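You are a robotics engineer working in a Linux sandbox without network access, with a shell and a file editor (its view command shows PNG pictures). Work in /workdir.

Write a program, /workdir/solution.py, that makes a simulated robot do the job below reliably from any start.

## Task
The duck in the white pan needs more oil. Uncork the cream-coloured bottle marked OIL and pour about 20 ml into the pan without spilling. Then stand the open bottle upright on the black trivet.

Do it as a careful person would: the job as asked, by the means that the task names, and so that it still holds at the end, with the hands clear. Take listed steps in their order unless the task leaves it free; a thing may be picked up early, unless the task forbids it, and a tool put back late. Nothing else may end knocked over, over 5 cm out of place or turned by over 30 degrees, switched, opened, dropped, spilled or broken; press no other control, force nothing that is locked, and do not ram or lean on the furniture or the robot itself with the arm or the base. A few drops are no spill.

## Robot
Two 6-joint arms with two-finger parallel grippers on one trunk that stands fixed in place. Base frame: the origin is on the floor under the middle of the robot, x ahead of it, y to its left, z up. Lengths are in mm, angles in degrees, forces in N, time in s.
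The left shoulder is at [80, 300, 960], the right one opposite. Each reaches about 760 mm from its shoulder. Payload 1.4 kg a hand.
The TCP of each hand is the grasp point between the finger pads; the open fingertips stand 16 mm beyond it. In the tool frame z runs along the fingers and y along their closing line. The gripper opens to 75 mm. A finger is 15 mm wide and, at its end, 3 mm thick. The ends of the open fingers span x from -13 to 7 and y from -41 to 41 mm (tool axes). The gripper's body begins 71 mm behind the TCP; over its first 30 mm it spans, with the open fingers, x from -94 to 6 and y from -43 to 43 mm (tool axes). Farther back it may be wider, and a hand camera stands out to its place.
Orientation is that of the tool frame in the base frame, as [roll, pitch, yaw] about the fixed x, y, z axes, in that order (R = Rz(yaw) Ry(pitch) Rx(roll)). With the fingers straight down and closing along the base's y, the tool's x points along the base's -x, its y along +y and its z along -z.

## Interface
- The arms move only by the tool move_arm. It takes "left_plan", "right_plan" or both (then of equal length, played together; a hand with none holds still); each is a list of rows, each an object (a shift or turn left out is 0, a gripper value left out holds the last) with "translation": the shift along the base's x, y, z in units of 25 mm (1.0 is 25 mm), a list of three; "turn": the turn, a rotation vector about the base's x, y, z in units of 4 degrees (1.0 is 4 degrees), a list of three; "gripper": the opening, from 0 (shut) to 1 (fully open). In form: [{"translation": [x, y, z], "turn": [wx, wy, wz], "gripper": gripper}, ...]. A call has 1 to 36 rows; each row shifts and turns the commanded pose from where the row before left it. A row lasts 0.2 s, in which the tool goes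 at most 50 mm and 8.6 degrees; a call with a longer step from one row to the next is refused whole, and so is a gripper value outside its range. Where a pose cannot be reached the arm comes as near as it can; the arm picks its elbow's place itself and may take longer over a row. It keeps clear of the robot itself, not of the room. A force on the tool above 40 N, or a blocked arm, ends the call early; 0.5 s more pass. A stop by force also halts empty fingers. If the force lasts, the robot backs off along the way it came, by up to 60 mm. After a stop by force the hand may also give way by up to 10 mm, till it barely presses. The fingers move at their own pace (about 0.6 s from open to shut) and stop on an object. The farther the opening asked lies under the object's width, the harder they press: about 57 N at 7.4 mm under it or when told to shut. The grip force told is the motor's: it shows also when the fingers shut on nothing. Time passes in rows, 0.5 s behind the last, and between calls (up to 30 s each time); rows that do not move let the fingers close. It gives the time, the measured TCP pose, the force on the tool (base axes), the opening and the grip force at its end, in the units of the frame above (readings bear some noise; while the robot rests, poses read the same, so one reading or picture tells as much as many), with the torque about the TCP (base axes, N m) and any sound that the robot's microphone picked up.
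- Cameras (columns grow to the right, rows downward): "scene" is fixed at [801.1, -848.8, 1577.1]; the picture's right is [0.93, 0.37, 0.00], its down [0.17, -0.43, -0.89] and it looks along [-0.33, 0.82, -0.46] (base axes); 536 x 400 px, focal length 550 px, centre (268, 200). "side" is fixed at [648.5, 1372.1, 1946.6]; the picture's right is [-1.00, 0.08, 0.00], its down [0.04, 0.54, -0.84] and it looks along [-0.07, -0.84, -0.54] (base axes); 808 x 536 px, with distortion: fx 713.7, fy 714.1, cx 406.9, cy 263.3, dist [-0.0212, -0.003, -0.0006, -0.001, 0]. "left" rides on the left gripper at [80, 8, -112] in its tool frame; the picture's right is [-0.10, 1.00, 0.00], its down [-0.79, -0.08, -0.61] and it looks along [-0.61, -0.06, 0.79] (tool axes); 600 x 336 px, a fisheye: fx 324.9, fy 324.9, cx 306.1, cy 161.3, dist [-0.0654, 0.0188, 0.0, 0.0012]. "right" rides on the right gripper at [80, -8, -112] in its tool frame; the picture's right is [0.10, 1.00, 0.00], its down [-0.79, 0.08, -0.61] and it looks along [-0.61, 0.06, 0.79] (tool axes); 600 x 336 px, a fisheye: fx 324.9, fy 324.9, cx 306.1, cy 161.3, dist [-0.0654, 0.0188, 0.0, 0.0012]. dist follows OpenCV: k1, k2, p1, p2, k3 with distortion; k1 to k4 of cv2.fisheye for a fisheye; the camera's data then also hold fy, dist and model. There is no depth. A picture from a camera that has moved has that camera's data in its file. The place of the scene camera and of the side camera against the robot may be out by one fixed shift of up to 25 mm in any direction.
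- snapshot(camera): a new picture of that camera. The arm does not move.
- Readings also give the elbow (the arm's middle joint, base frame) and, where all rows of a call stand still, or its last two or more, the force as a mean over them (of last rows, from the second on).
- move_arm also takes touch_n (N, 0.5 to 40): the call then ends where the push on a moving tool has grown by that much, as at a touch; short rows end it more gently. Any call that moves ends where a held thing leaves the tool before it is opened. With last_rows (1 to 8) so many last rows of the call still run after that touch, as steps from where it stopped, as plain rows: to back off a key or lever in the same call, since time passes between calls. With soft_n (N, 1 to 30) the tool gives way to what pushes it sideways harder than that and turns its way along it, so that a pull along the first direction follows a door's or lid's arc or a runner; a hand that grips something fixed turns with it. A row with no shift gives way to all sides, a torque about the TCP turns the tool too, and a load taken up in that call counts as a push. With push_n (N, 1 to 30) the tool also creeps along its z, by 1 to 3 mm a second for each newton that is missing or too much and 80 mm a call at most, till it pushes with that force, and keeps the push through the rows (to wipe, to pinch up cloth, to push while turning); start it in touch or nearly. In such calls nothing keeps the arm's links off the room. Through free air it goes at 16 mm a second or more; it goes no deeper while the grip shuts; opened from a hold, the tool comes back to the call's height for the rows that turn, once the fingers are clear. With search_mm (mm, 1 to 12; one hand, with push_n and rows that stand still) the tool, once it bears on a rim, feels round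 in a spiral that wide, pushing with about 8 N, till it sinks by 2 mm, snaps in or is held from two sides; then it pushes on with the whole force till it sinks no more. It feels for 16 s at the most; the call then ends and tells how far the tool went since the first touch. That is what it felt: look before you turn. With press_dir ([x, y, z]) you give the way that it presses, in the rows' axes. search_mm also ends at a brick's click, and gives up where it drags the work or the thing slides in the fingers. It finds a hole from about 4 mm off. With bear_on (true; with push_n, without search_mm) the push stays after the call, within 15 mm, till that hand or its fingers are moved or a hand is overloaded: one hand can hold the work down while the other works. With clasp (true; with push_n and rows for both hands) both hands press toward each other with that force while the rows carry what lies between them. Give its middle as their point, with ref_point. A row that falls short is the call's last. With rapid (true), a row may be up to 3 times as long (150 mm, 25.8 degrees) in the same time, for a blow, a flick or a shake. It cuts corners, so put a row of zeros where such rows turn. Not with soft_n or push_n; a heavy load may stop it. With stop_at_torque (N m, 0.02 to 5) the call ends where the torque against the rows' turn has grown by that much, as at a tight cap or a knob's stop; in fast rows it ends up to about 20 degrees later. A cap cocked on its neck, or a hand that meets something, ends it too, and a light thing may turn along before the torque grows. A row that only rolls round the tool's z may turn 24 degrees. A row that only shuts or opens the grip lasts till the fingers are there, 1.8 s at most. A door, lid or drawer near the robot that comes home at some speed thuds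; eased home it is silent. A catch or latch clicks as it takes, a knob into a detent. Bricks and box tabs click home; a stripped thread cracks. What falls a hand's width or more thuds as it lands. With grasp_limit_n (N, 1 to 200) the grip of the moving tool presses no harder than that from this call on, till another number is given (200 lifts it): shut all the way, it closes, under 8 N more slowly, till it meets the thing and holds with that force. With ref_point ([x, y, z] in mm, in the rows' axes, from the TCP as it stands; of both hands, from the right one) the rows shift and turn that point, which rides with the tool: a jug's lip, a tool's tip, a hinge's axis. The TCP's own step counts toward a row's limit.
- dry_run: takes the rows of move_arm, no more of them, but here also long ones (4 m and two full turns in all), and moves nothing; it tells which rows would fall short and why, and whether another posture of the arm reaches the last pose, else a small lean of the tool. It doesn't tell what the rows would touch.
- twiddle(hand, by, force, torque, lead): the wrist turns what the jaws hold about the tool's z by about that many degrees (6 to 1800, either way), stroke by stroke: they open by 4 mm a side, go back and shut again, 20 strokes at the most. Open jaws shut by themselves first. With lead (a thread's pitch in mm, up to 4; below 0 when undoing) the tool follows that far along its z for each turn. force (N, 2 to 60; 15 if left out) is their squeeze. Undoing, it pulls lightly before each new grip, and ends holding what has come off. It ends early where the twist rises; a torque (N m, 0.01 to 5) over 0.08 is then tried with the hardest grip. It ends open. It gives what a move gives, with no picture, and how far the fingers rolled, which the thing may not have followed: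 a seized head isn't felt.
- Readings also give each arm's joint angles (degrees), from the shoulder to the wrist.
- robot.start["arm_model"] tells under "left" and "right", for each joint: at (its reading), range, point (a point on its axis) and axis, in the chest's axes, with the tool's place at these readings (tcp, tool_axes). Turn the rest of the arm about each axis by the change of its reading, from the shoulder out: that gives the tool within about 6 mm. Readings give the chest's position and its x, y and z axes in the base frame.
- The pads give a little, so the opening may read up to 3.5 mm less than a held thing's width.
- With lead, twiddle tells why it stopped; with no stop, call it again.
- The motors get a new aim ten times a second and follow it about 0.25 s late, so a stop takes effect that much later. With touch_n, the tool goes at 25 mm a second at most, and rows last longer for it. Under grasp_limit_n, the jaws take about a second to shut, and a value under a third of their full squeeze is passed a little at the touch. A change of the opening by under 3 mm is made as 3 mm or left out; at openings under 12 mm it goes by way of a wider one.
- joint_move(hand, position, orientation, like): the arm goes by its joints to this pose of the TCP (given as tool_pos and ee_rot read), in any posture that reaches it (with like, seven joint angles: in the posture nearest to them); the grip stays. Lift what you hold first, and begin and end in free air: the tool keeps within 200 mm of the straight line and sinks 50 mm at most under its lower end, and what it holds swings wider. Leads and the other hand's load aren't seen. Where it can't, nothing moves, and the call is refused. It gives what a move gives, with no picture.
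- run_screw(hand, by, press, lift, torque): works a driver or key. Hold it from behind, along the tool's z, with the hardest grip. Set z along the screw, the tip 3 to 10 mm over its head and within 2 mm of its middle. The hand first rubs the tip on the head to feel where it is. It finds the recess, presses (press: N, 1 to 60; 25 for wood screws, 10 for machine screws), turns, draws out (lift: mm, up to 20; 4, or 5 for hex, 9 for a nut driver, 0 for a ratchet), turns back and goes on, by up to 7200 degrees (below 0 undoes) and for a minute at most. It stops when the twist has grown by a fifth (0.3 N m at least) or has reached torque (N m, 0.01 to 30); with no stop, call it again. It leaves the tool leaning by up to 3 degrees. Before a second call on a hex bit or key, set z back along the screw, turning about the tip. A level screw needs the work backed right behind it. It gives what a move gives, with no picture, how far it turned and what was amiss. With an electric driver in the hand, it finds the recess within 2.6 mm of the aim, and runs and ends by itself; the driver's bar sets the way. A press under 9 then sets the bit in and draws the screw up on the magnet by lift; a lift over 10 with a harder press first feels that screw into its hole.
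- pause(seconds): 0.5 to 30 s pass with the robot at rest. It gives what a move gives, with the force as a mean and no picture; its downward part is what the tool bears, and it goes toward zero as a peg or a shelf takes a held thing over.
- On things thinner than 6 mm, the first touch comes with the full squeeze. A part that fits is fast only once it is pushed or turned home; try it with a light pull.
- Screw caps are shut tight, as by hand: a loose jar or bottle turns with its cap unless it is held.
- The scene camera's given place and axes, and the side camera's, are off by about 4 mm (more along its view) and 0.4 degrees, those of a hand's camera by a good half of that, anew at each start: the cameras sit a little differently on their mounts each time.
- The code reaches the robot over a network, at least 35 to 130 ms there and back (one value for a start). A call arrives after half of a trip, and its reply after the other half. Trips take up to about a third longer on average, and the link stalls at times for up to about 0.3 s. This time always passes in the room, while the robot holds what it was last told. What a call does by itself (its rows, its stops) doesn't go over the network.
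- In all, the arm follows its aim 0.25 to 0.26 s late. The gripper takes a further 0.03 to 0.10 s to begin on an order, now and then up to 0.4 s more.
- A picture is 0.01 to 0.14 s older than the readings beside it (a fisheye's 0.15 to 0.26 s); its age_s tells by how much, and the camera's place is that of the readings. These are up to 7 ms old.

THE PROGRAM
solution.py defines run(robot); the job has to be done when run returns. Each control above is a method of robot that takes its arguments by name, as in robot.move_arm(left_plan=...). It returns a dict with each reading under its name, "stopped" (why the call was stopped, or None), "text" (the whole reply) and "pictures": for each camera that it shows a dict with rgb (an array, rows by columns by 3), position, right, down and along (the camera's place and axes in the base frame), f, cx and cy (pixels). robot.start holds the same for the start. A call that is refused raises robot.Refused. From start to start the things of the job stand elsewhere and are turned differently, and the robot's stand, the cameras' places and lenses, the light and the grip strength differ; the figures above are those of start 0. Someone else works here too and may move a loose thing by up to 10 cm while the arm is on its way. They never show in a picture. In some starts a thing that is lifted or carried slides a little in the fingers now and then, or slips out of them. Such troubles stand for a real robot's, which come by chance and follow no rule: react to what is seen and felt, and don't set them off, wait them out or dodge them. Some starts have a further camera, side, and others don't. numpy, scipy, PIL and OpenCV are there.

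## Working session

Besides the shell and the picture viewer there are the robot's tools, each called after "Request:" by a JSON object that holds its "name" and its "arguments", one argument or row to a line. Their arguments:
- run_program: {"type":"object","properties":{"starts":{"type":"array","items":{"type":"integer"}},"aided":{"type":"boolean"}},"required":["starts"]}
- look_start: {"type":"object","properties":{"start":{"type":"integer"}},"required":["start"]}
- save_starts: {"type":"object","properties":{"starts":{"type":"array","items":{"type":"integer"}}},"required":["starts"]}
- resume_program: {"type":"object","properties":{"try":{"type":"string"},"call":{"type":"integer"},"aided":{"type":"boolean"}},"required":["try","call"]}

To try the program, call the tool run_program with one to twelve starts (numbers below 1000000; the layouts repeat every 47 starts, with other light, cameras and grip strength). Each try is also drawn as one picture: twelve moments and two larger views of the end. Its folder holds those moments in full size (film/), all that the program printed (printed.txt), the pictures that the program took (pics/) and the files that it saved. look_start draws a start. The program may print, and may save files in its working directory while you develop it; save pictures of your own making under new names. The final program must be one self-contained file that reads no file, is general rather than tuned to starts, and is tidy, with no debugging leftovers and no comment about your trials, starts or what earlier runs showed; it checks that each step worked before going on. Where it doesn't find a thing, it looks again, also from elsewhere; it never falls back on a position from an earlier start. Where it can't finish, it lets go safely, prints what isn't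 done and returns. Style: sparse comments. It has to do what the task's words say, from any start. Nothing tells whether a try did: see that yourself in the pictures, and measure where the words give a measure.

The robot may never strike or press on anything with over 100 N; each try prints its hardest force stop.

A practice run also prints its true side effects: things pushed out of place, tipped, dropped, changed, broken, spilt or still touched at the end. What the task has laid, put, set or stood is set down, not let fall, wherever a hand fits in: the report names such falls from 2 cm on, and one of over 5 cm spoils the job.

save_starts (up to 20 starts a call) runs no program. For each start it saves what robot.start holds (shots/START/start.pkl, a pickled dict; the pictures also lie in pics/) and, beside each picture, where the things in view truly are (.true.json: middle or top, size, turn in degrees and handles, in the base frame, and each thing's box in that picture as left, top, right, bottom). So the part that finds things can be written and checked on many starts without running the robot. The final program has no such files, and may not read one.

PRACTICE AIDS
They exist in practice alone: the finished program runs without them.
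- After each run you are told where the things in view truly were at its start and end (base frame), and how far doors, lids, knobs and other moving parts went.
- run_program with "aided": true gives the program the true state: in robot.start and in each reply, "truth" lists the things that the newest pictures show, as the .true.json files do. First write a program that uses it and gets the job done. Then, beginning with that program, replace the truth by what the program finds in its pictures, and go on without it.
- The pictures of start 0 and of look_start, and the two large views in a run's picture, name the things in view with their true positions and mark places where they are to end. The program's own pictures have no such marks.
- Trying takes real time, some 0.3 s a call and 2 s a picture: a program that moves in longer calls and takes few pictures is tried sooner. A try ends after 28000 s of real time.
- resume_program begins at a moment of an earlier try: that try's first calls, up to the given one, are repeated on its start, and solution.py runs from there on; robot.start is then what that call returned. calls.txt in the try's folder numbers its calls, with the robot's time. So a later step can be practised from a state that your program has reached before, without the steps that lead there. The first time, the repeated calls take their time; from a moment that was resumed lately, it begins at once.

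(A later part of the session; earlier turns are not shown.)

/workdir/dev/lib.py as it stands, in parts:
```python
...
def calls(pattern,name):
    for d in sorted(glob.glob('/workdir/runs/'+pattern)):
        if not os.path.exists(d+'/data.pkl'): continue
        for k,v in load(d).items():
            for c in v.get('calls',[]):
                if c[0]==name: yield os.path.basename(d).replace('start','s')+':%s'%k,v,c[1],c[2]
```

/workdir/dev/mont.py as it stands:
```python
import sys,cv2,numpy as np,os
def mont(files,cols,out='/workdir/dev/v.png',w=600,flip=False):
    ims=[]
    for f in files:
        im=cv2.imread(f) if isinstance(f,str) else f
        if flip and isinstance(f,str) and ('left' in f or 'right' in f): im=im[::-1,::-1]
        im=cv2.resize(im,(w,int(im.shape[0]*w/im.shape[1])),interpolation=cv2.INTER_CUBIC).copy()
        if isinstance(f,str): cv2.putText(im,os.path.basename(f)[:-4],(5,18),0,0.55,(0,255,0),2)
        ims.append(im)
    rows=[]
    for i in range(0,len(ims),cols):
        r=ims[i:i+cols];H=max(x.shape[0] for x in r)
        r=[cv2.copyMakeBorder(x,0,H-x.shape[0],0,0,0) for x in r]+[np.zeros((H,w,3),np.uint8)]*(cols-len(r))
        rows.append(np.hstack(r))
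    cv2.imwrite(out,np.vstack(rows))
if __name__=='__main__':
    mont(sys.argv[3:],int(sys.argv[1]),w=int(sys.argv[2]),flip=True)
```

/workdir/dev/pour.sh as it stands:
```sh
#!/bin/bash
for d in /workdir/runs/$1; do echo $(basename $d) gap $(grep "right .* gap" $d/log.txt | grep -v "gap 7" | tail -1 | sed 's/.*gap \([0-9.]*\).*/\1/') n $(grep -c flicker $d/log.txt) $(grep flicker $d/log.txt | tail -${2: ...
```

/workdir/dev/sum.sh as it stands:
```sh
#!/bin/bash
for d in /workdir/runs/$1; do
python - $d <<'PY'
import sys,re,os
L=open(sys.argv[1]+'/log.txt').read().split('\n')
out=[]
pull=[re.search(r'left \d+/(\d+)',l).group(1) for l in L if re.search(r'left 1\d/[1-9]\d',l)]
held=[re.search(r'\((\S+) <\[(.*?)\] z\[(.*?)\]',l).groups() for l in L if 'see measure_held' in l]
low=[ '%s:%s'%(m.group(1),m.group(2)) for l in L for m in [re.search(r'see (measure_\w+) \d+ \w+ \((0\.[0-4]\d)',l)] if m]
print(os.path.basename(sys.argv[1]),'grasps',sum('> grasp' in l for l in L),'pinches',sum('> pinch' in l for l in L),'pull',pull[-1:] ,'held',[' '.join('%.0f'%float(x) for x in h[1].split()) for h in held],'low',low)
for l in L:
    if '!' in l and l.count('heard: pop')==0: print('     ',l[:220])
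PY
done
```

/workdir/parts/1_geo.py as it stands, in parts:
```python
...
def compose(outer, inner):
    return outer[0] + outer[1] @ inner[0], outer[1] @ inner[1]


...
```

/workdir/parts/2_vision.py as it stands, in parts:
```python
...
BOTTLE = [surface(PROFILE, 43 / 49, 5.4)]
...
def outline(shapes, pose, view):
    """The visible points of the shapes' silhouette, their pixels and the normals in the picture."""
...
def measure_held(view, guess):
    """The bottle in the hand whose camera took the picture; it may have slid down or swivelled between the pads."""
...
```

```bash
cd /workdir; dev/sum.sh '036*'; dev/pour.sh '036*' 6; grep "measure_held\|> secure\|> tip\|< held_well\|> pick_up\|> stand_on\|> land" runs/036_start10/log.txt | cut -c1-150; cd dev; python t12.py 036_start10 0 >/dev/null 2>&1; cat > t12.py <<'E'
from lib import *
ims=[]
for tag,v,a,r in calls(sys.argv[1],'measure_held'):
    if len(sys.argv)>2: r=measure_held(v['view'],a[0])
    vw=v['view']; px=outline(BOTTLE,compose(vw.hand,r[1]),vw)[1]
    im=cv2.resize((255*(vw.rgb[:,:,::-1]/255.)**.6).astype(np.uint8),None,fx=2,fy=2,interpolation=cv2.INTER_CUBIC)
    for p in px: cv2.circle(im,tuple(int(round(2*x+.5)) for x in p),1,(0,255,0),-1)
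    im=im[::-1,::-1][70:560,400:740].copy(); h=r[1]; lip=h[0]+152*h[1][:,2]
    cv2.putText(im,'%s %.2f'%(tag,r[0]),(3,16),0,.6,(255,0,255),2); cv2.putText(im,'%s %.0f'%(lip,h[1][2,2]*57.3),(3,36),0,.6,(255,0,255),2); ims.append(im)
mont(ims[:18],6,w=300)
E
python t12.py 036_start10
```

```text
036_start10 grasps 3 pinches 1 pull ['18'] held ['79 1 27', '81 1 27', '81 0 28', '87 -0 30', '85 -0 28', '86 -2 29', '86 -1 30', '91 -0 34', '88 -2 37', '88 -0 38', '92 -0 37', '86 -2 51', '82 -3 52', '88 0 51'] low ['measure_held:0.38', 'measure_close:0.45', 'measure_held:0.45', 'measure_close:0.49', 'measure_close:0.49', 'measure_held:0.40', 'measure_held:0.42', 'measure_held:0.37', 'measure_held:0.40', 'measure_held:0.38', 'measure_held:0.41', 'measure_held:0.42', 'measure_held:0.45']
        30.4    ! stopped in row 5 (right hand): the held thing left the tool; the commanded pose is now the measured one ['stopped in row 5 (right hand): the held thing left the tool; the commanded pose is now the measured on
        61.5    ! stopped in row 5 (right hand): the held thing left the tool; the commanded pose is now the measured one ['stopped in row 5 (right hand): the held thing left the tool; the commanded pose is now the measured on
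       206.4    ! stopped in row 2 (right hand): the arm was blocked; the commanded pose is now the measured one ['stopped in row 2 (right hand): the arm was blocked; the commanded pose is now the measured one']
       247.3    ! stopped in row 2 (right hand): the arm was blocked; the commanded pose is now the measured one ['stopped in row 2 (right hand): the arm was blocked; the commanded pose is now the measured one']
       269.0    ! None ['right hand out of reach, approached as far as the arm can: row 9 (row 9: the arm is stretched; short by 2.0 mm and 3.0 degrees)']
       270.0    ! stopped in row 1 (right hand): the force on the tool passed its limit at 40 N (the readings are from after the stop); the commanded pose is now the measured one ['stopped in row 1 (right hand): the force on t
036_start15 grasps 1 pinches 1 pull ['14'] held ['80 1 25', '81 0 25', '91 0 27', '88 -0 28', '89 -0 30', '88 1 26'] low ['measure_held:0.44', 'measure_held:0.47', 'measure_held:0.48', 'measure_open:0.35', 'measure_open:0.48', 'measure_open:0.47']
       181.0    ! None ['right hand out of reach, approached as far as the arm can: row 9 (row 9: the arm is stretched; short by 4.0 mm and 3.0 degrees)']
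036_start18 grasps 1 pinches 1 pull ['24'] held ['83 -0 26', '83 0 24', '82 -0 25', '83 -1 25', '81 -1 24', '83 1 23'] low ['measure_held:0.42', 'measure_held:0.46', 'measure_open:0.43']
       194.5    ! None ['right hand out of reach, approached as far as the arm can: row 11 (row 11: the arm is stretched; short by 2.0 mm and 3.0 degrees)']
036_start21 grasps 1 pinches 1 pull ['18'] held ['82 -0 25', '82 -1 23', '82 -0 24', '82 -1 25', '81 -1 23', '82 -1 24'] low ['measure_held:0.49', 'measure_held:0.48', 'measure_open:0.47', 'measure_open:0.46']
       163.3    ! None ['right hand out of reach, approached as far as the arm can: row 12 (row 12: the arm is stretched; short by 3.0 mm and 7.0 degrees)']
036_start10 gap 42.6 n 31 170@79.4[2,2,2,2]78 175@79.9[2,2,2,2]78 180@80.1[1,2,1,1]78 185@80.5[1,2,2,2]78 190@81.1[2,2,2,2]79 195@81.4[1,1,1,1]79
036_start15 gap 48.5 n 32 150@86.3[7,11,4,3]86 155@86.4[5,8,2,2]86 160@87.0[5,4,8,7]87 165@87.6[16,19,3,3]87 170@88.1[22,21,9,27]88 175@90.2[24,20,20,17]90
036_start18 gap 48.4 n 32 151@86.1[0,0,1,2]85 156@86.4[1,0,0,0]85 161@87.0[0,1,0,1]86 166@87.0[0,1,1,1]86 171@87.6[13,13,3,5]86 176@90.9[20,30,16,23]89
036_start21 gap 42.6 n 36 168@88.0[1,1,1,1]85 173@88.4[1,2,1,1]86 178@89.2[2,1,1,2]86 183@89.5[1,1,1,1]87 188@90.1[4,4,46,29]87 193@92.8[24,14,28,24]90
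   0.0 > secure
  19.4 > pick_up <[ 522.1 -113.8  922.8] z[-3.6  0.3] h46> 47.665
  27.3   see measure_held 8 right (0.388 <[79.2  1.1 27.3] z[-55.5  -0.8] h-179>) true [514.0, -119.0, 976.0] 45.0 0
  51.6 > pick_up <[ 529.8 -122.   921.7] z[-3.2  1.4] h46> 48.809
  58.5   see measure_held 17 right (0.454 <[81.4  0.8 27.2] z[-55.3  -0.5] h179>) true [521.0, -123.0, 976.0] 46.0 1
  84.0 > pick_up <[ 532.8 -124.3  921. ] z[-3.6  1.3] h47> 48.938
  91.6   see measure_held 26 right (0.404 <[81.4  0.3 28.1] z[-55.4  -0.3] h-180>) true [524.0, -127.0, 976.0] 47.0 0
 154.4 > secure 11
 154.4   see measure_held 31 right (0.428 <[86.7 -0.5 29.6] z[-55.5   0.3] h178>) true [436.0, -184.0, 1044.0] 40.0 3
 154.4 < held_well True
 154.4 > tip_over_pan 11
 158.3   see measure_held 34 right (0.373 <[84.7 -0.1 28.5] z[-55.6   0.3] h-180>) true [736.0, -169.0, 1038.0] 14.0 7
 158.3 < held_well True
 170.3   see measure_held 37 right (0.504 <[86.1 -1.7 28.6] z[-55.8   0.5] h-180>) true [781.0, -170.0, 1018.0] 33.0 74
 170.3 < held_well True
 209.8 > secure 11
 209.8   see measure_held 128 right (0.409 <[85.5 -0.6 30. ] z[-55.5   0.5] h180>) true [734.0, -168.0, 1048.0] 16.0 8
 209.8 < held_well True
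 209.8 > tip_over_pan 11
 211.5   see measure_held 131 right (0.380 <[90.6 -0.5 33.5] z[-55.    0.3] h-178>) true [734.0, -166.0, 1052.0] 14.0 4
 211.5 < held_well True
 221.3   see measure_held 134 right (0.634 <[88.  -2.  37.1] z[-54.3   0.4] h-178>) true [781.0, -166.0, 1021.0] 34.0 75
 221.3 < held_well True
 250.5 > secure 19
 250.5   see measure_held 200 right (0.515 <[87.8 -0.4 38.1] z[-54.1   0.3] h-177>) true [732.0, -161.0, 1047.0] 16.0 9
 250.5 < held_well True
 250.5 > tip_over_pan 19
 252.6   see measure_held 203 right (0.594 <[91.7 -0.5 36.9] z[-54.5   0.4] h-178>) true [735.0, -165.0, 1045.0] 13.0 4
 252.6 < held_well True
 266.3   see measure_held 206 right (0.411 <[85.7 -2.  50.9] z[-51.5   0.7] h-179>) true [785.0, -166.0, 1012.0] 43.0 72
 266.3 < held_well False
 269.0 > secure 19
 269.0   see measure_held 207 right (0.423 <[82.1 -3.3 51.6] z[-51.1   0.7] h-178>) true [735.0, -164.0, 1031.0] 22.0 27
 269.0 < held_well False
 269.0 > stand_on_counter
 270.0   see measure_held 208 right (0.452 <[88.5  0.3 51.2] z[-51.7   0.6] h-178>) true [735.0, -162.0, 1030.0] 23.0 26
 270.0 > stand_on_counter
```

View /workdir/dev/v.png

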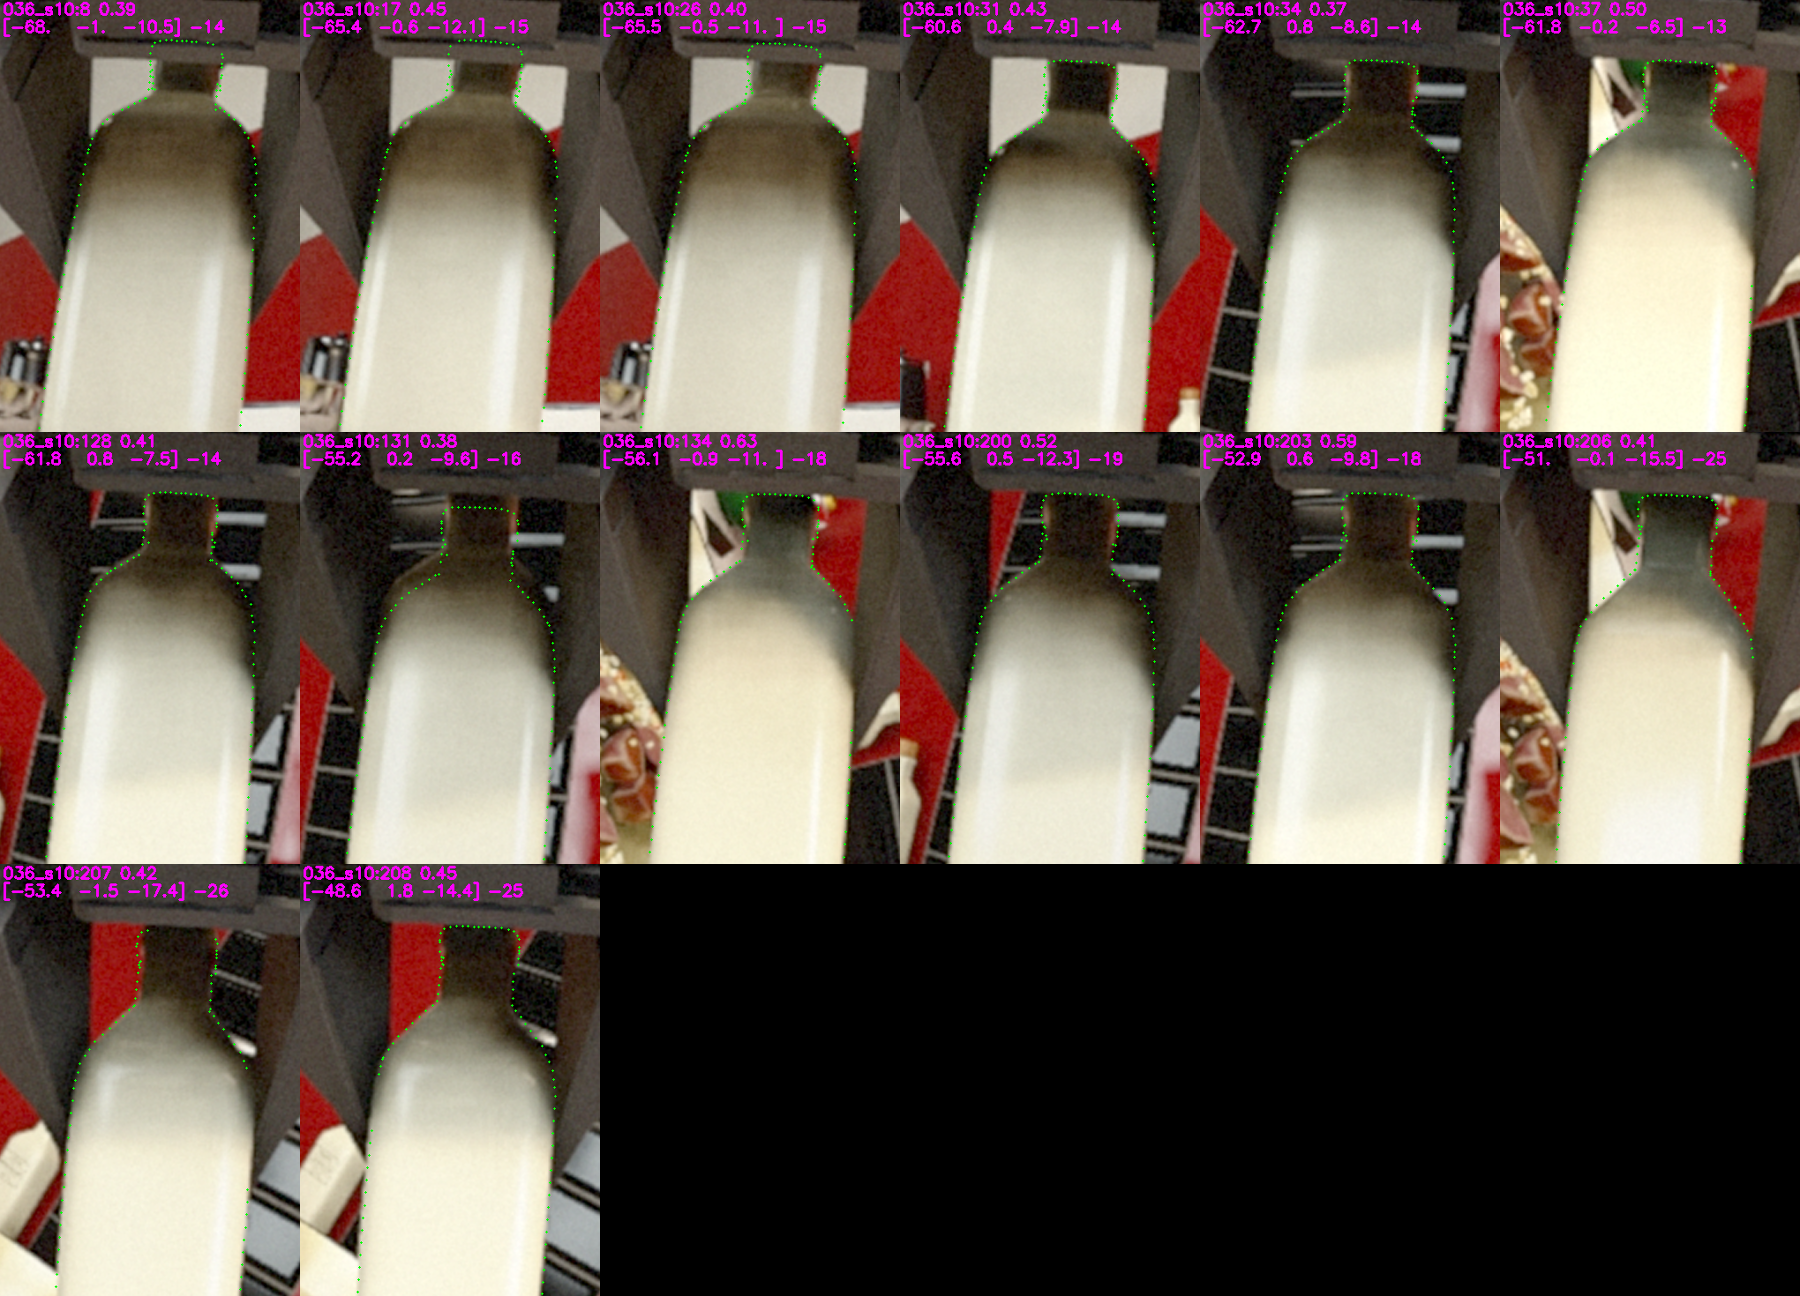

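```bash
cd /workdir; sed -n '/ 154.4 > tip_over_pan/,$p' runs/036_start10/log.txt | cut -c1-190 | grep -v "check_hold\|held_well\|find_pan" | awk 'NR<16 || (NR>44 && NR<62) || NR>82'; grep -h "flicker" runs/036_start{18,21,15}/log.txt | awk 'NR%16==1' | cut -c1-150
```

```text
 154.4 > tip_over_pan 11
 158.3      right 12/1 [ 729.1 -163.1 1121.4] head 12 pitch 13.4 gap 42.6 F [-14.7, -3.6, -8.6] q [12. 51. 31. 22. 90. -6.]
 158.3   see measure_held 34 right (0.373 <[84.7 -0.1 28.5] z[-55.6   0.3] h-180>) true [736.0, -169.0, 1038.0] 14.0 7
 160.3      right 4/1 [ 732.7 -162.1 1095. ] head 11 pitch 15.8 gap 42.6 F [-11.3, -2.1, -7.0] q [12. 52. 33. 20. 91. -3.]
 161.5      right 3/1 [ 738.3 -162.7 1103.9] head 11 pitch 13.7 gap 42.6 F [10.4, 1.6, 1.8] q [12. 53. 30. 20. 91. -3.]
 162.5      right 2/1 [ 736.6 -163.1 1091.4] head 11 pitch 15.2 gap 42.6 F [17.5, 4.7, 2.7] q [12. 52. 34. 19. 90. -3.]
 163.9      right 4/1 [ 734.1 -164.6 1114.7] head 11 pitch 12.9 gap 42.6 F [-7.7, -1.6, -5.1] q [12. 51. 32. 19. 90. -3.]
 168.7      right 21/1 [ 753.8 -160.2 1067. ] head 18 pitch 17.4 gap 42.6 F [-9.5, -2.8, -3.5] q [ 14.  52.  46.  10.  86. -77.]
 170.3      right 5/1 [ 757.6 -156.9 1053.5] head 12 pitch 14.2 gap 42.6 F [3.0, 0.4, 1.0] q [ 16.  53.  51.   0.  94. -78.]
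 170.3   see measure_held 37 right (0.504 <[86.1 -1.7 28.6] z[-55.8   0.5] h-180>) true [781.0, -170.0, 1018.0] 33.0 74
 170.3 > dose
 170.3   flicker 38 t  tilt 77.2 [2, 1, 1, 2] true [781.0, -170.0, 1017.0] 74 read [ 770.3 -166.6 1049.5]
 172.6      right 2/0 [ 757.9 -156.6 1050. ] head 12 pitch 14.3 gap 42.6 F [1.9, 0.6, -1.1] q [ 16.  53.  52.  -0.  94. -79.]
 172.6   flicker 43 t  tilt 77.7 [1, 2, 1, 1] true [781.0, -170.0, 1014.0] 75 read [ 770.7 -166.3 1046.1]
 174.4      right 2/0 [ 758.  -156.5 1050.3] head 12 pitch 14.3 gap 42.6 F [1.2, 0.9, -1.5] q [ 16.  53.  52.  -0.  94. -80.]
 204.0      right 2/0 [ 759.1 -155.1 1043.3] head 13 pitch 14.8 gap 42.6 F [3.1, 1.8, -2.3] q [ 16.  53.  54.  -2.  93. -87.]
 204.0   flicker 123 t  tilt 85.1 [2, 2, 2, 1] true [783.0, -168.0, 1008.0] 82 read [ 772.3 -164.6 1041. ]
 206.4    ! stopped in row 2 (right hand): the arm was blocked; the commanded pose is now the measured one ['stopped in row 2 (right hand): the arm was blocked; the commanded pose is now the
 206.4      right 2/0 [ 757.1 -155.2 1031.4] head 13 pitch 17.0 gap 42.6 F [-1.0, -1.1, -0.4] q [ 16.  53.  54.  -0.  93. -87.]
 209.8      right 14/1 [ 724.5 -164.7 1092.2] head 12 pitch 17.4 gap 42.6 F [-15.9, -3.2, -8.4] q [12. 50. 37. 21. 89. -7.]
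 209.8 > secure 11
 209.8   see measure_held 128 right (0.409 <[85.5 -0.6 30. ] z[-55.5   0.5] h180>) true [734.0, -168.0, 1048.0] 16.0 8
 209.8 < secure None
 209.8 > tip_over_pan 11
 211.5      right 3/1 [ 729.5 -163.9 1126.2] head 12 pitch 13.1 gap 42.6 F [-14.8, -2.9, -8.0] q [12. 52. 28. 23. 90. -3.]
 211.5   see measure_held 131 right (0.380 <[90.6 -0.5 33.5] z[-55.    0.3] h-178>) true [734.0, -166.0, 1052.0] 14.0 4
 213.5      right 4/1 [ 735.3 -160.7 1088.9] head 11 pitch 16.2 gap 42.6 F [14.1, 2.1, 1.4] q [12. 54. 31. 21. 91. -3.]
 214.9      right 4/1 [ 732.2 -159.3 1107.9] head 12 pitch 14.5 gap 42.6 F [-3.3, -0.6, -4.8] q [12. 53. 30. 22. 90. -3.]
 219.7      right 21/1 [ 751.8 -151.9 1061.8] head 18 pitch 17.6 gap 42.6 F [3.1, 1.7, 0.1] q [ 15.  52.  47.   9.  87. -77.]
 221.3      right 5/1 [ 755.6 -150.7 1058.1] head 12 pitch 14.0 gap 42.6 F [3.3, -0.1, -0.2] q [ 16.  52.  50.   1.  94. -78.]
 221.3   see measure_held 134 right (0.634 <[88.  -2.  37.1] z[-54.3   0.4] h-178>) true [781.0, -166.0, 1021.0] 34.0 75
 221.3 > dose
 243.0      right 2/0 [ 756.8 -150.  1050. ] head 13 pitch 14.5 gap 42.6 F [5.9, 1.1, -0.2] q [ 16.  53.  52.  -1.  94. -84.]
 243.0   flicker 190 t  tilt 81.1 [2, 2, 2, 2] true [783.0, -165.0, 1013.0] 79 read [ 772.7 -162.8 1046.7]
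 244.9      right 2/0 [ 756.9 -150.6 1050.1] head 13 pitch 14.5 gap 42.6 F [2.4, 0.6, -1.8] q [ 16.  53.  52.  -1.  94. -84.]
 244.9   flicker 195 t  tilt 81.4 [1, 1, 1, 1] true [783.0, -164.0, 1013.0] 79 read [ 772.8 -163.4 1046.9]
 247.3    ! stopped in row 2 (right hand): the arm was blocked; the commanded pose is now the measured one ['stopped in row 2 (right hand): the arm was blocked; the commanded pose is now the
 247.3      right 2/0 [ 754.3 -149.7 1035.3] head 13 pitch 17.2 gap 42.6 F [-0.5, -0.9, -0.5] q [ 16.  53.  53.   2.  93. -84.]
 250.5      right 13/1 [ 722.  -157.6 1094.6] head 13 pitch 17.5 gap 42.6 F [-0.1, 0.8, -1.4] q [13. 50. 36. 22. 90. -8.]
 250.5 > secure 19
 250.5   see measure_held 200 right (0.515 <[87.8 -0.4 38.1] z[-54.1   0.3] h-177>) true [732.0, -161.0, 1047.0] 16.0 9
 250.5 < secure None
 250.5 > tip_over_pan 19
 252.6      right 3/1 [ 729.6 -162.2 1132.6] head 11 pitch 12.3 gap 42.6 F [-11.2, -1.2, -5.9] q [12. 52. 27. 23. 91. -3.]
 252.6   see measure_held 203 right (0.594 <[91.7 -0.5 36.9] z[-54.5   0.4] h-178>) true [735.0, -165.0, 1045.0] 13.0 4
 254.6      right 4/1 [ 732.1 -160.3 1084.1] head 12 pitch 17.5 gap 42.6 F [16.6, 4.0, 1.5] q [12. 53. 32. 22. 90. -3.]
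 256.0      right 4/1 [ 730.8 -159.  1114.4] head 12 pitch 13.9 gap 42.6 F [-1.7, -0.4, -3.1] q [12. 52. 30. 21. 90. -3.]
 257.0      right 2/1 [ 732.9 -158.  1109. ] head 12 pitch 13.8 gap 42.6 F [9.6, 2.2, 1.4] q [12. 52. 32. 20. 90. -3.]
 261.8      right 21/1 [ 752.2 -151.1 1065.2] head 18 pitch 17.5 gap 42.6 F [1.1, 0.5, -0.8] q [ 15.  52.  46.   9.  87. -77.]
 263.4      right 5/1 [ 755.8 -149.7 1053.8] head 13 pitch 14.4 gap 42.6 F [3.6, 1.1, 0.4] q [ 16.  53.  51.   1.  94. -79.]
 264.4      right 2/1 [ 755.3 -150.1 1051.6] head 12 pitch 14.3 gap 42.6 F [-8.6, -2.7, -4.7] q [ 17.  53.  51.   0.  94. -78.]
 265.4      right 2/1 [ 755.1 -149.6 1052. ] head 12 pitch 14.2 gap 42.6 F [-2.7, -0.7, -3.9] q [ 17.  53.  51.   0.  95. -78.]
 266.3      right 2/1 [ 755.  -149.5 1052. ] head 12 pitch 14.2 gap 42.6 F [-1.4, -0.8, -3.6] q [ 17.  53.  51.   0.  94. -78.]
 266.3   see measure_held 206 right (0.411 <[85.7 -2.  50.9] z[-51.5   0.7] h-179>) true [785.0, -166.0, 1012.0] 43.0 72
 269.0    ! None ['right hand out of reach, approached as far as the arm can: row 9 (row 9: the arm is stretched; short by 2.0 mm and 3.0 degrees)']
 269.0      right 12/1 [ 728.  -152.4 1131.5] head 8 pitch 13.1 gap 42.6 F [-15.7, -4.0, -8.4] q [ 16.  56.  20.  27.  98. -26.]
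 269.0 < tip_over_pan None
 269.0 > secure 19
 269.0   see measure_held 207 right (0.423 <[82.1 -3.3 51.6] z[-51.1   0.7] h-178>) true [735.0, -164.0, 1031.0] 22.0 27
 269.0 > stand_on_counter
 270.0    ! stopped in row 1 (right hand): the force on the tool passed its limit at 40 N (the readings are from after the stop); the commanded pose is now the measured one ['stopped in row 
 270.0      right 9/1 [ 727.9 -150.3 1097.5] head 8 pitch 17.4 gap 42.6 F [1.1, 0.5, -1.6] q [ 16.  55.  26.  26.  98. -26.]
 270.0 > let_go
 270.0   see measure_held 208 right (0.452 <[88.5  0.3 51.2] z[-51.7   0.6] h-178>) true [735.0, -162.0, 1030.0] 23.0 26
 270.0 > stand_on_counter
 273.2      right 9/1 [ 499.3 -129.1 1101.5] head 21 pitch 29.6 gap 42.6 F [6.0, 1.6, 2.4] q [22.  3. 93. 24. 91. -3.]
 274.8      right 5/1 [ 512.1 -119.  1053.2] head 21 pitch 21.1 gap 42.6 F [5.5, 1.7, 0.2] q [ 22.   2. 111.  -2.  91.  -2.]
 276.0      right 3/1 [ 507.2 -121.7 1044. ] head 21 pitch 22.6 gap 42.6 F [4.6, 1.5, -1.2] q [ 22.   2. 113.  -2.  91.  -2.]
 277.0      right 2/1 [ 504.5 -123.1 1040.2] head 21 pitch 23.9 gap 42.6 F [1.0, 0.2, -6.6] q [ 22.   2. 112.  -0.  91.  -2.]
 278.0      right 2/1 [ 507.2 -122.1 1047.6] head 21 pitch 22.9 gap 42.6 F [1.8, 0.0, -3.6] q [ 22.   2. 112.  -0.  91.  -2.]
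 278.0 > lower_bottle
 278.0 > lower right 130
 278.8      right 1/1 [ 508.4 -121.7 1049.5] head 21 pitch 22.4 gap 42.6 F [3.0, 0.1, -1.8] q [ 22.   2. 112.  -1.  91.  -2.]
 279.6      right 1/1 [ 506.7 -122.3 1041.7] head 21 pitch 22.6 gap 42.6 F [1.9, 0.9, -0.1] q [ 22.   2. 113.  -2.  91.  -2.]
 280.4      right 1/1 [ 506.6 -122.3 1040.1] head 21 pitch 22.4 gap 42.6 F [1.8, 0.8, 0.2] q [ 22.   2. 114.  -3.  91.  -2.]
 281.3      right 1/1 [ 505.2 -121.4 1035.8] head 22 pitch 22.6 gap 42.6 F [2.3, 0.4, 0.8] q [ 22.   2. 115.  -4.  91.  -2.]
 282.1      right 1/1 [ 506.3 -122.6 1032.8] head 21 pitch 22.6 gap 42.6 F [-1.8, -0.5, -1.7] q [ 22.   2. 115.  -5.  91.  -2.]
 282.9      right 1/1 [ 507.4 -122.9 1026.7] head 21 pitch 22.8 gap 42.6 F [0.1, -0.4, -0.7] q [ 22.   3. 116.  -6.  91.  -2.]
 283.7      right 1/1 [ 508.3 -121.8 1024.4] head 21 pitch 22.1 gap 42.6 F [-0.7, -0.5, 0.4] q [ 22.   3. 116.  -7.  91.  -2.]
 284.5      right 1/1 [ 508.5 -121.4 1024. ] head 21 pitch 22.0 gap 42.6 F [-1.0, -1.1, 2.1] q [ 22.   3. 117.  -8.  91.  -2.]
 285.3      right 1/1 [ 508.8 -121.6 1023.8] head 21 pitch 21.6 gap 42.6 F [-0.6, -1.1, 3.5] q [ 22.   3. 117.  -8.  91.  -2.]
 285.3 < lower None
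 285.3 < lower_bottle None
 285.3 > release_bottle
 286.1      right 1/1 [ 509.1 -122.3 1023.3] head 21 pitch 21.5 gap 42.6 F [-0.2, 0.7, 4.9] q [ 22.   3. 117.  -9.  91.  -2.]
 286.1 > grip right 75
 287.3 < grip 74.500
 287.3 < release_bottle (<[ 524.6 -120.4  922.3] z[-4.8  1.3] h22> 21.051)
 287.3 < stand_on_counter (<[ 524.6 -120.4  922.3] z[-4.8  1.3] h22> 21.051)
 287.3 > withdraw <[ 524.6 -120.4  922.3] z[-4.8  1.3] h22> 21.051
 288.5      right 3/1 [ 489.3 -129.5 1024.9] head 20 pitch 17.2 gap 74.5 F [3.8, 0.9, 1.3] q [ 23.  -2. 126. -16.  92.  -2.]
 290.0      right 4/1 [ 452.9 -141.6 1068.3] head 20 pitch 27.0 gap 74.5 F [-3.9, -0.4, -4.0] q [ 24.  -9. 114.  12.  93.  -2.]
 291.4      right 4/1 [ 422.3 -147.8 1124.8] head 20 pitch 34.7 gap 74.5 F [-3.2, -2.3, -4.3] q [25. -9. 95. 39. 94. -1.]
 291.4 < withdraw None
 291.4 < let_go None
 117.8   flicker 21 t  tilt 74.5 [1, 1, 0, 0] true [741.0, -162.0, 1020.0] 73 read [ 740.7 -163.4 1028.8]
 152.1   flicker 101 t  tilt 81.5 [5, 1, 6, 3] true [744.0, -159.0, 1021.0] 80 read [ 742.9 -161.2 1030.7]
  95.4   flicker 18 t  tilt 75.0 [1, 1, 2, 1] true [748.0, -222.0, 1019.0] 72 read [ 750.5 -223.8 1026.9]
 121.8   flicker 98 t  tilt 81.5 [1, 1, 1, 2] true [749.0, -221.0, 1019.0] 79 read [ 751.6 -223.  1026.6]
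 147.9   flicker 178 t  tilt 89.2 [2, 1, 1, 2] true [750.0, -219.0, 1017.0] 86 read [ 752.3 -222.1 1025.4]
 127.8   flicker 80 t  tilt 79.9 [2, 1, 1, 1] true [797.0, -284.0, 1019.0] 80 read [ 786.  -282.6 1040.3]
 163.9   flicker 160 t  tilt 87.0 [5, 4, 8, 7] true [799.0, -282.0, 1020.0] 87 read [ 787.7 -281.2 1042.2]
```

```bash
cd /workdir/dev; python mont.py 3 620 ../runs/036_start10/film/0[6789]*.png ../runs/036_start10/film/1*.png
```

```text
(no output)
```

View /workdir/dev/v.png

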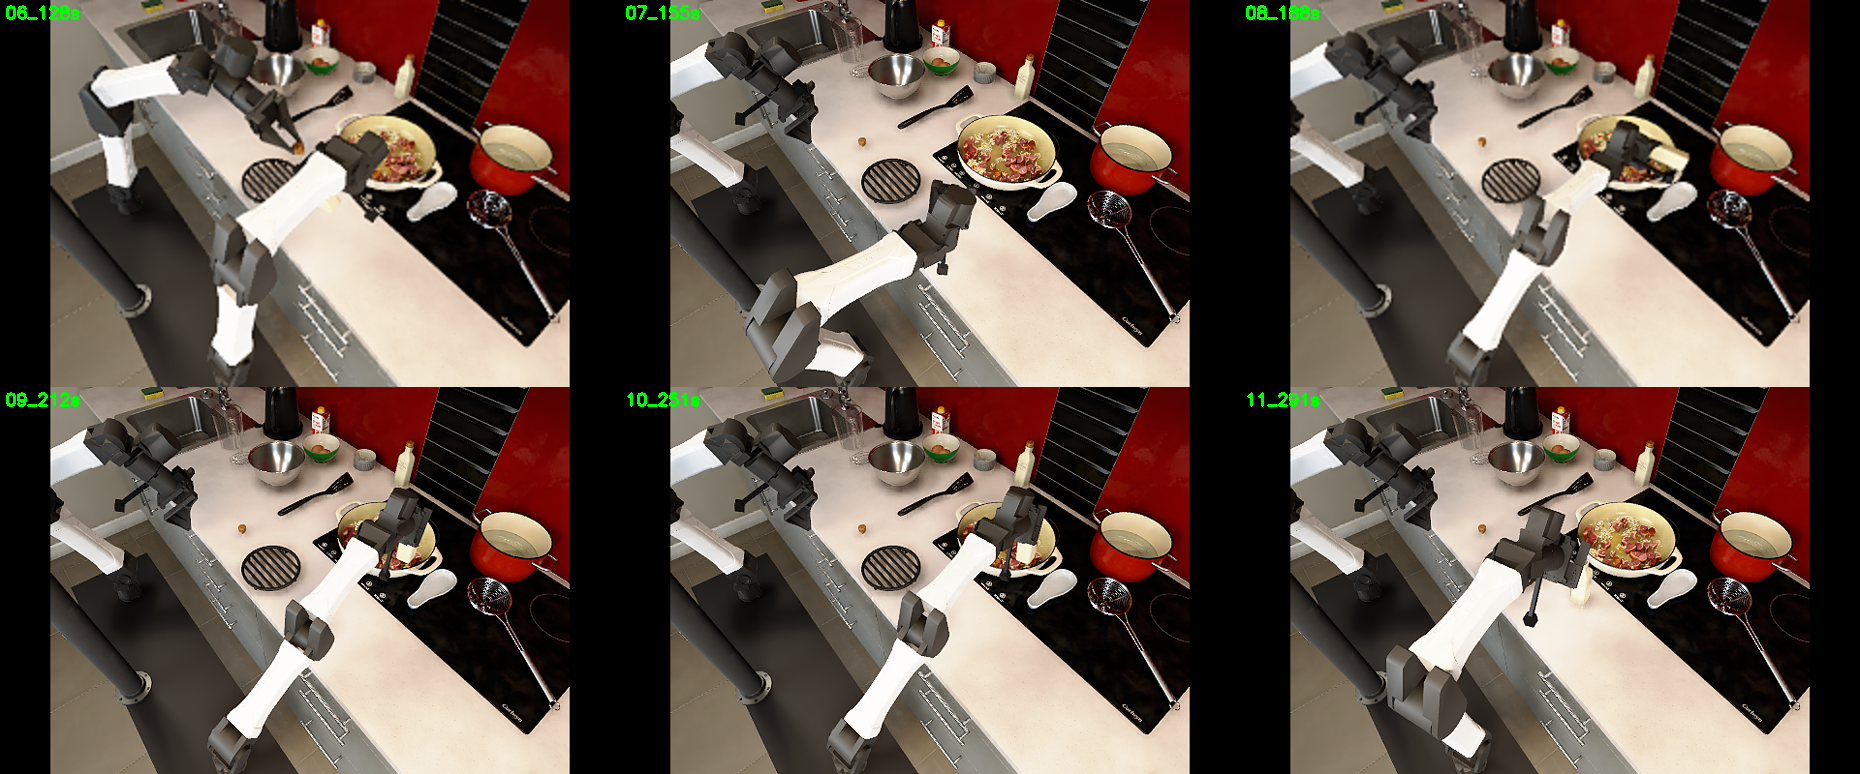

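```bash
cd /workdir && ls && cat build.sh && wc -l parts/*.py && cat parts/1_geo.py parts/3_motion.py
```

```text
build.sh
dev
parts
pics
runs
shots
solution.py
start0
#!/bin/bash
cd /workdir; cat parts/*.py "$@" > solution.py; python -c "exec(open('solution.py').read())"
  152 parts/1_geo.py
  356 parts/2_vision.py
   98 parts/3_motion.py
  459 parts/4_job.py
 1065 total
"""Uncork the oil bottle, pour about 20 ml into the pan, stand the bottle on the trivet.

Lengths are in mm and angles in degrees, in the base frame. A pose is (position, rotation matrix).
"""
import time
from contextlib import suppress
from functools import cached_property
from itertools import product

import cv2
import numpy as np
from scipy.ndimage import gaussian_filter, maximum_filter
from scipy.spatial.transform import Rotation

UP = np.array([0.0, 0.0, 1.0])
COUNTER_Z = 900.0
TRIVET_Z, TRIVET_RADIUS = 918.0, 90.0
PAN_RIM_Z, PAN_RADIUS = 963.0, 150.0
NECK_HEIGHT, LIP_HEIGHT, CORK_HEIGHT = 136.0, 152.0, 161.0  # over the bottle's foot
BOTTLE_WEIGHT = 3.0  # N
# Grips on the standing bottle: (TCP short of its axis, TCP over its foot, pitch of the fingers).
GRIP = 6.0, 86.0, 14.0  # as low as leaves the lip in view of the hand's camera
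PINCH = 5.5, 169.0, 42.0  # on the cork, clear of the lip and of the other hand
OVER, BEFORE, NEAR = (90, 205, 40), (62, 155, 31), (30, 114, 20)  # the way to GRIP
FIRST_TILT = 76.0  # no oil comes yet
# 20 ml run out at this tilt beyond the first drops (per mm of the gripped width) in this many seconds.
DOSE_TILT, DOSE_TIME = 0.07, 7.0


class Trouble(Exception):
    """A step of the job did not work."""


class Stopped(Trouble):
    """A move ended early."""


# ---------------------------------------------------------------- geometry

def unit(v):
    return v / (np.linalg.norm(v, axis=-1, keepdims=True) + 1e-12)


def rotation(vector):
    return Rotation.from_rotvec(vector, degrees=True).as_matrix()


def rotvec(matrix):
    return Rotation.from_matrix(matrix).as_rotvec(degrees=True)


def level(heading):
    return np.array([np.cos(np.radians(heading)), np.sin(np.radians(heading)), 0.0])


def bearing(v):
    return np.degrees(np.arctan2(v[1], v[0]))


def lean(axis):
    return np.degrees(np.arccos(np.clip(axis[2], -1, 1)))


def hand_axes(heading, pitch, roll=0.0):
    """Tool axes with the fingers pointing along heading and pitch degrees below level."""
    z = level(heading) * np.cos(np.radians(pitch)) - UP * np.sin(np.radians(pitch))
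    y = level(heading + 90)
    return np.column_stack([np.cross(y, z), y, z]) @ rotation(roll * UP)


def hold(back, height, pitch, heading=0.0):
    """The hand's pose in the frame of a standing thing."""
    return height * UP - back * level(heading), hand_axes(heading, pitch)


def compose(outer, inner):
    return outer[0] + outer[1] @ inner[0], outer[1] @ inner[1]


def inverse(pose):
    return -pose[1].T @ pose[0], pose[1].T


def approach(bottle, heading, stage):
    """The hand's pose at a stage of its way to the bottle, square to the face that is nearest to heading."""
    return compose(bottle, hold(*stage, 90 * round(bearing(level(heading) @ bottle[1]) / 90)))


def difference(start, end):
    return end[0] - start[0], rotvec(end[1] @ start[1].T)


def apart(a, b):
    return np.linalg.norm((a - b)[:2])


class Chain:
    """Kinematics of one arm."""

    JOINTS = [0, 1, 3, 4, 5, 6]
    STIFFNESS = np.array([80.0, 80.0, 80.0, 10.0, 10.0, 10.0])  # N m / rad

    def __init__(self, start, hand):
        model, chest = start["arm_model"][hand], np.array(start["chest position"])
        self.zero = np.array(model["at"])[self.JOINTS]
        self.limits = np.array(model["range"])[self.JOINTS]
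        self.points = np.array(model["point"])[self.JOINTS] + chest
        self.axes = unit(np.array(model["axis"])[self.JOINTS])
        self.tool = (np.array(model["tcp"]) + chest,
                     Rotation.from_matrix(np.array(model["tool_axes"]).T).as_matrix())
        self.shoulder = self.points[0]

    def forward(self, q):
        """The tool pose and the Jacobian (shift rows, then turn rows, per radian)."""
        link, points, axes = (np.zeros(3), np.eye(3)), [], []
        for point, axis, angle in zip(self.points, self.axes, q - self.zero):
            points.append(link[0] + link[1] @ point)
            axes.append(link[1] @ axis)
            turn = rotation(axis * angle)
            link = compose(link, (point - turn @ point, turn))
        tool = compose(link, self.tool)
        return tool, np.vstack([np.cross(axes, tool[0] - points).T, np.transpose(axes)])

    def solve(self, pose):
        """Joint angles for a pose, or None."""
        q, scale = np.array([0.0, 20, 110, 0, 90, 0]), np.array([1, 1, 1, 200, 200, 200.0])
        for _ in range(30):
            (p, axes), jacobian = self.forward(q)
            error = scale * np.r_[pose[0] - p, np.radians(rotvec(pose[1] @ axes.T))]
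            if np.linalg.norm(error) < 0.5:
                return q
            jacobian = scale[:, None] * jacobian
            step = np.degrees(np.linalg.solve(jacobian.T @ jacobian + 25 * np.eye(6), jacobian.T @ error))
            q = np.clip(q + step * min(1, 20 / np.abs(step).max()), *self.limits.T)
        return None

    def margin(self, *poses):
        """Degrees left to the nearest joint limit, straight elbow or folded wrist; below 0 if out of reach."""
        least = 90.0
        for pose in poses:
            q = self.solve(pose)
            if q is None:
                return -1.0
            least = min(least, *(q - self.limits[:, 0]), *(self.limits[:, 1] - q), q[2] - 32, 80 - abs(q[4] - 90))
        return least

    def strain(self, q, force):
        """As a function of n, the command with which the soft joints put out n times this force at the TCP."""
        give = np.degrees(self.forward(q)[1][:3].T @ force / 1000 / self.STIFFNESS)
        return lambda n: self.forward(q + n * give)[0]


# ---------------------------------------------------------------- motion

def steps_of(path, marks):
    poses = [path(mark) for mark in marks]
    return list(map(difference, poses, poses[1:]))


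class Arms:
    """Moves by the measured pose, so that sag and friction are made up for."""

    def __init__(self, robot):
        self.robot, self.reading = robot, robot.start
        self.chain = {hand: Chain(robot.start, hand) for hand in ("left", "right")}
        self.mount = {hand: mount_error(View(robot.start["pictures"][hand], self.pose(hand), self.gap(hand)))
                      for hand in self.chain}

    def pose(self, hand):
        return (np.array(self.reading[hand + "_tool_pos"]),
                Rotation.from_euler("xyz", self.reading[hand + "_ee_rot"], degrees=True).as_matrix())

    def joints(self, hand):
        return np.array(self.reading[hand + "_joint angles"])[Chain.JOINTS]

    def gap(self, hand):
        return self.reading[hand + "_finger_gap"]

    def look(self, camera):
        picture = self.robot.snapshot(camera=camera)["pictures"][camera]
        if camera not in self.chain:
            return View(picture)
        picture["position"] = picture["position"] + self.pose(camera)[1] @ self.mount[camera]
        return View(picture, self.pose(camera), self.gap(camera))

    def wait(self, seconds):
        self.reading = self.robot.pause(seconds=seconds)

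    def play(self, paths, marks, **options):
        """Step the command along paths (hand: function from a mark to a pose), a row from mark to mark."""
        plans = {hand + "_plan": [{"translation": (shift / 25).tolist(), "turn": (turn / 4).tolist()}
                                  for shift, turn in steps_of(path, marks)] for hand, path in paths.items()}
        for first in range(0, len(marks) - 1, 36):
            self.reading = self.robot.move_arm(**{key: rows[first:first + 36] for key, rows in plans.items()}, **options)
            if self.reading["stopped"]:
                raise Stopped("a move was %s" % self.reading["stopped"])

    def follow(self, paths, pace, rest):
        """Play paths from 0 to 1 with a soft start and end."""
        size = 8 / pace * max(max(np.linalg.norm(shift) / 40, np.linalg.norm(turn) / 7)
                              for path in paths.values() for shift, turn in steps_of(path, np.linspace(0, 1, 9)))
        count = 1 if size < 0.35 else int(np.ceil(size + 1.5))
        shares = np.minimum(np.minimum(np.arange(1, count + 1), np.arange(count, 0, -1)), 2.5)
        self.play(paths, np.r_[0, np.cumsum(shares) / shares.sum(), np.ones(rest)])

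    def shift(self, pace=1.0, rest=0, **moves):
        """Shift and turn the commanded poses, hand=(shift, turn)."""
        self.follow({hand: lambda s, move=move: (s * move[0], rotation(s * move[1]))
                     for hand, move in moves.items()}, pace, rest)

    def go(self, pace=1.0, exact=False, **targets):
        """Move straight to the poses, hand=pose; with exact, correct what is left and come to rest."""
        for attempt in range(4 if exact else 1):
            errors = {hand: difference(self.pose(hand), target) for hand, target in targets.items()}
            if attempt and all(np.linalg.norm(shift) < 3 and np.linalg.norm(turn) < 1 for shift, turn in errors.values()):
                break
            self.shift(pace, rest=int(exact), **errors)
        if exact and any(np.linalg.norm(self.pose(hand)[0] - target[0]) > 15 for hand, target in targets.items()):
            raise Trouble("a hand did not get where it should")

    def swing(self, **targets):
        """Move to the poses by turning the joints evenly, which keeps them off their limits."""
        paths = {}
        for hand, target in targets.items():
            chain, start, end = self.chain[hand], self.joints(hand), self.chain[hand].solve(target)
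            if end is None:
                raise Trouble("a pose is out of reach")
            paths[hand] = lambda s, chain=chain, start=start, end=end: chain.forward(start + s * (end - start))[0]
        self.follow(paths, 1.0, 1)

    def strain(self, hand, force):
        return self.chain[hand].strain(self.joints(hand), force)

    def grip(self, hand, opening):
        self.reading = self.robot.move_arm(**{hand + "_plan": [{"gripper": opening / 75}, {"translation": [0, 0, 0]}]})
        return self.gap(hand)

    def lower(self, hand, depth):
        """Go down in small steps till the hand no longer follows."""
        start, axes = self.pose(hand)
        heights = [start[2]]
        while start[2] - heights[-1] < depth:
            shift, turn = difference(self.pose(hand), (start, axes))
            self.shift(**{hand: (np.r_[0.7 * shift[:2], -6], 0.7 * turn)})
            heights.append(self.pose(hand)[0][2])
            if len(heights) > 4 and heights[-4] - heights[-1] < 6:
                return
        raise Trouble("nothing was met on the way down")
```

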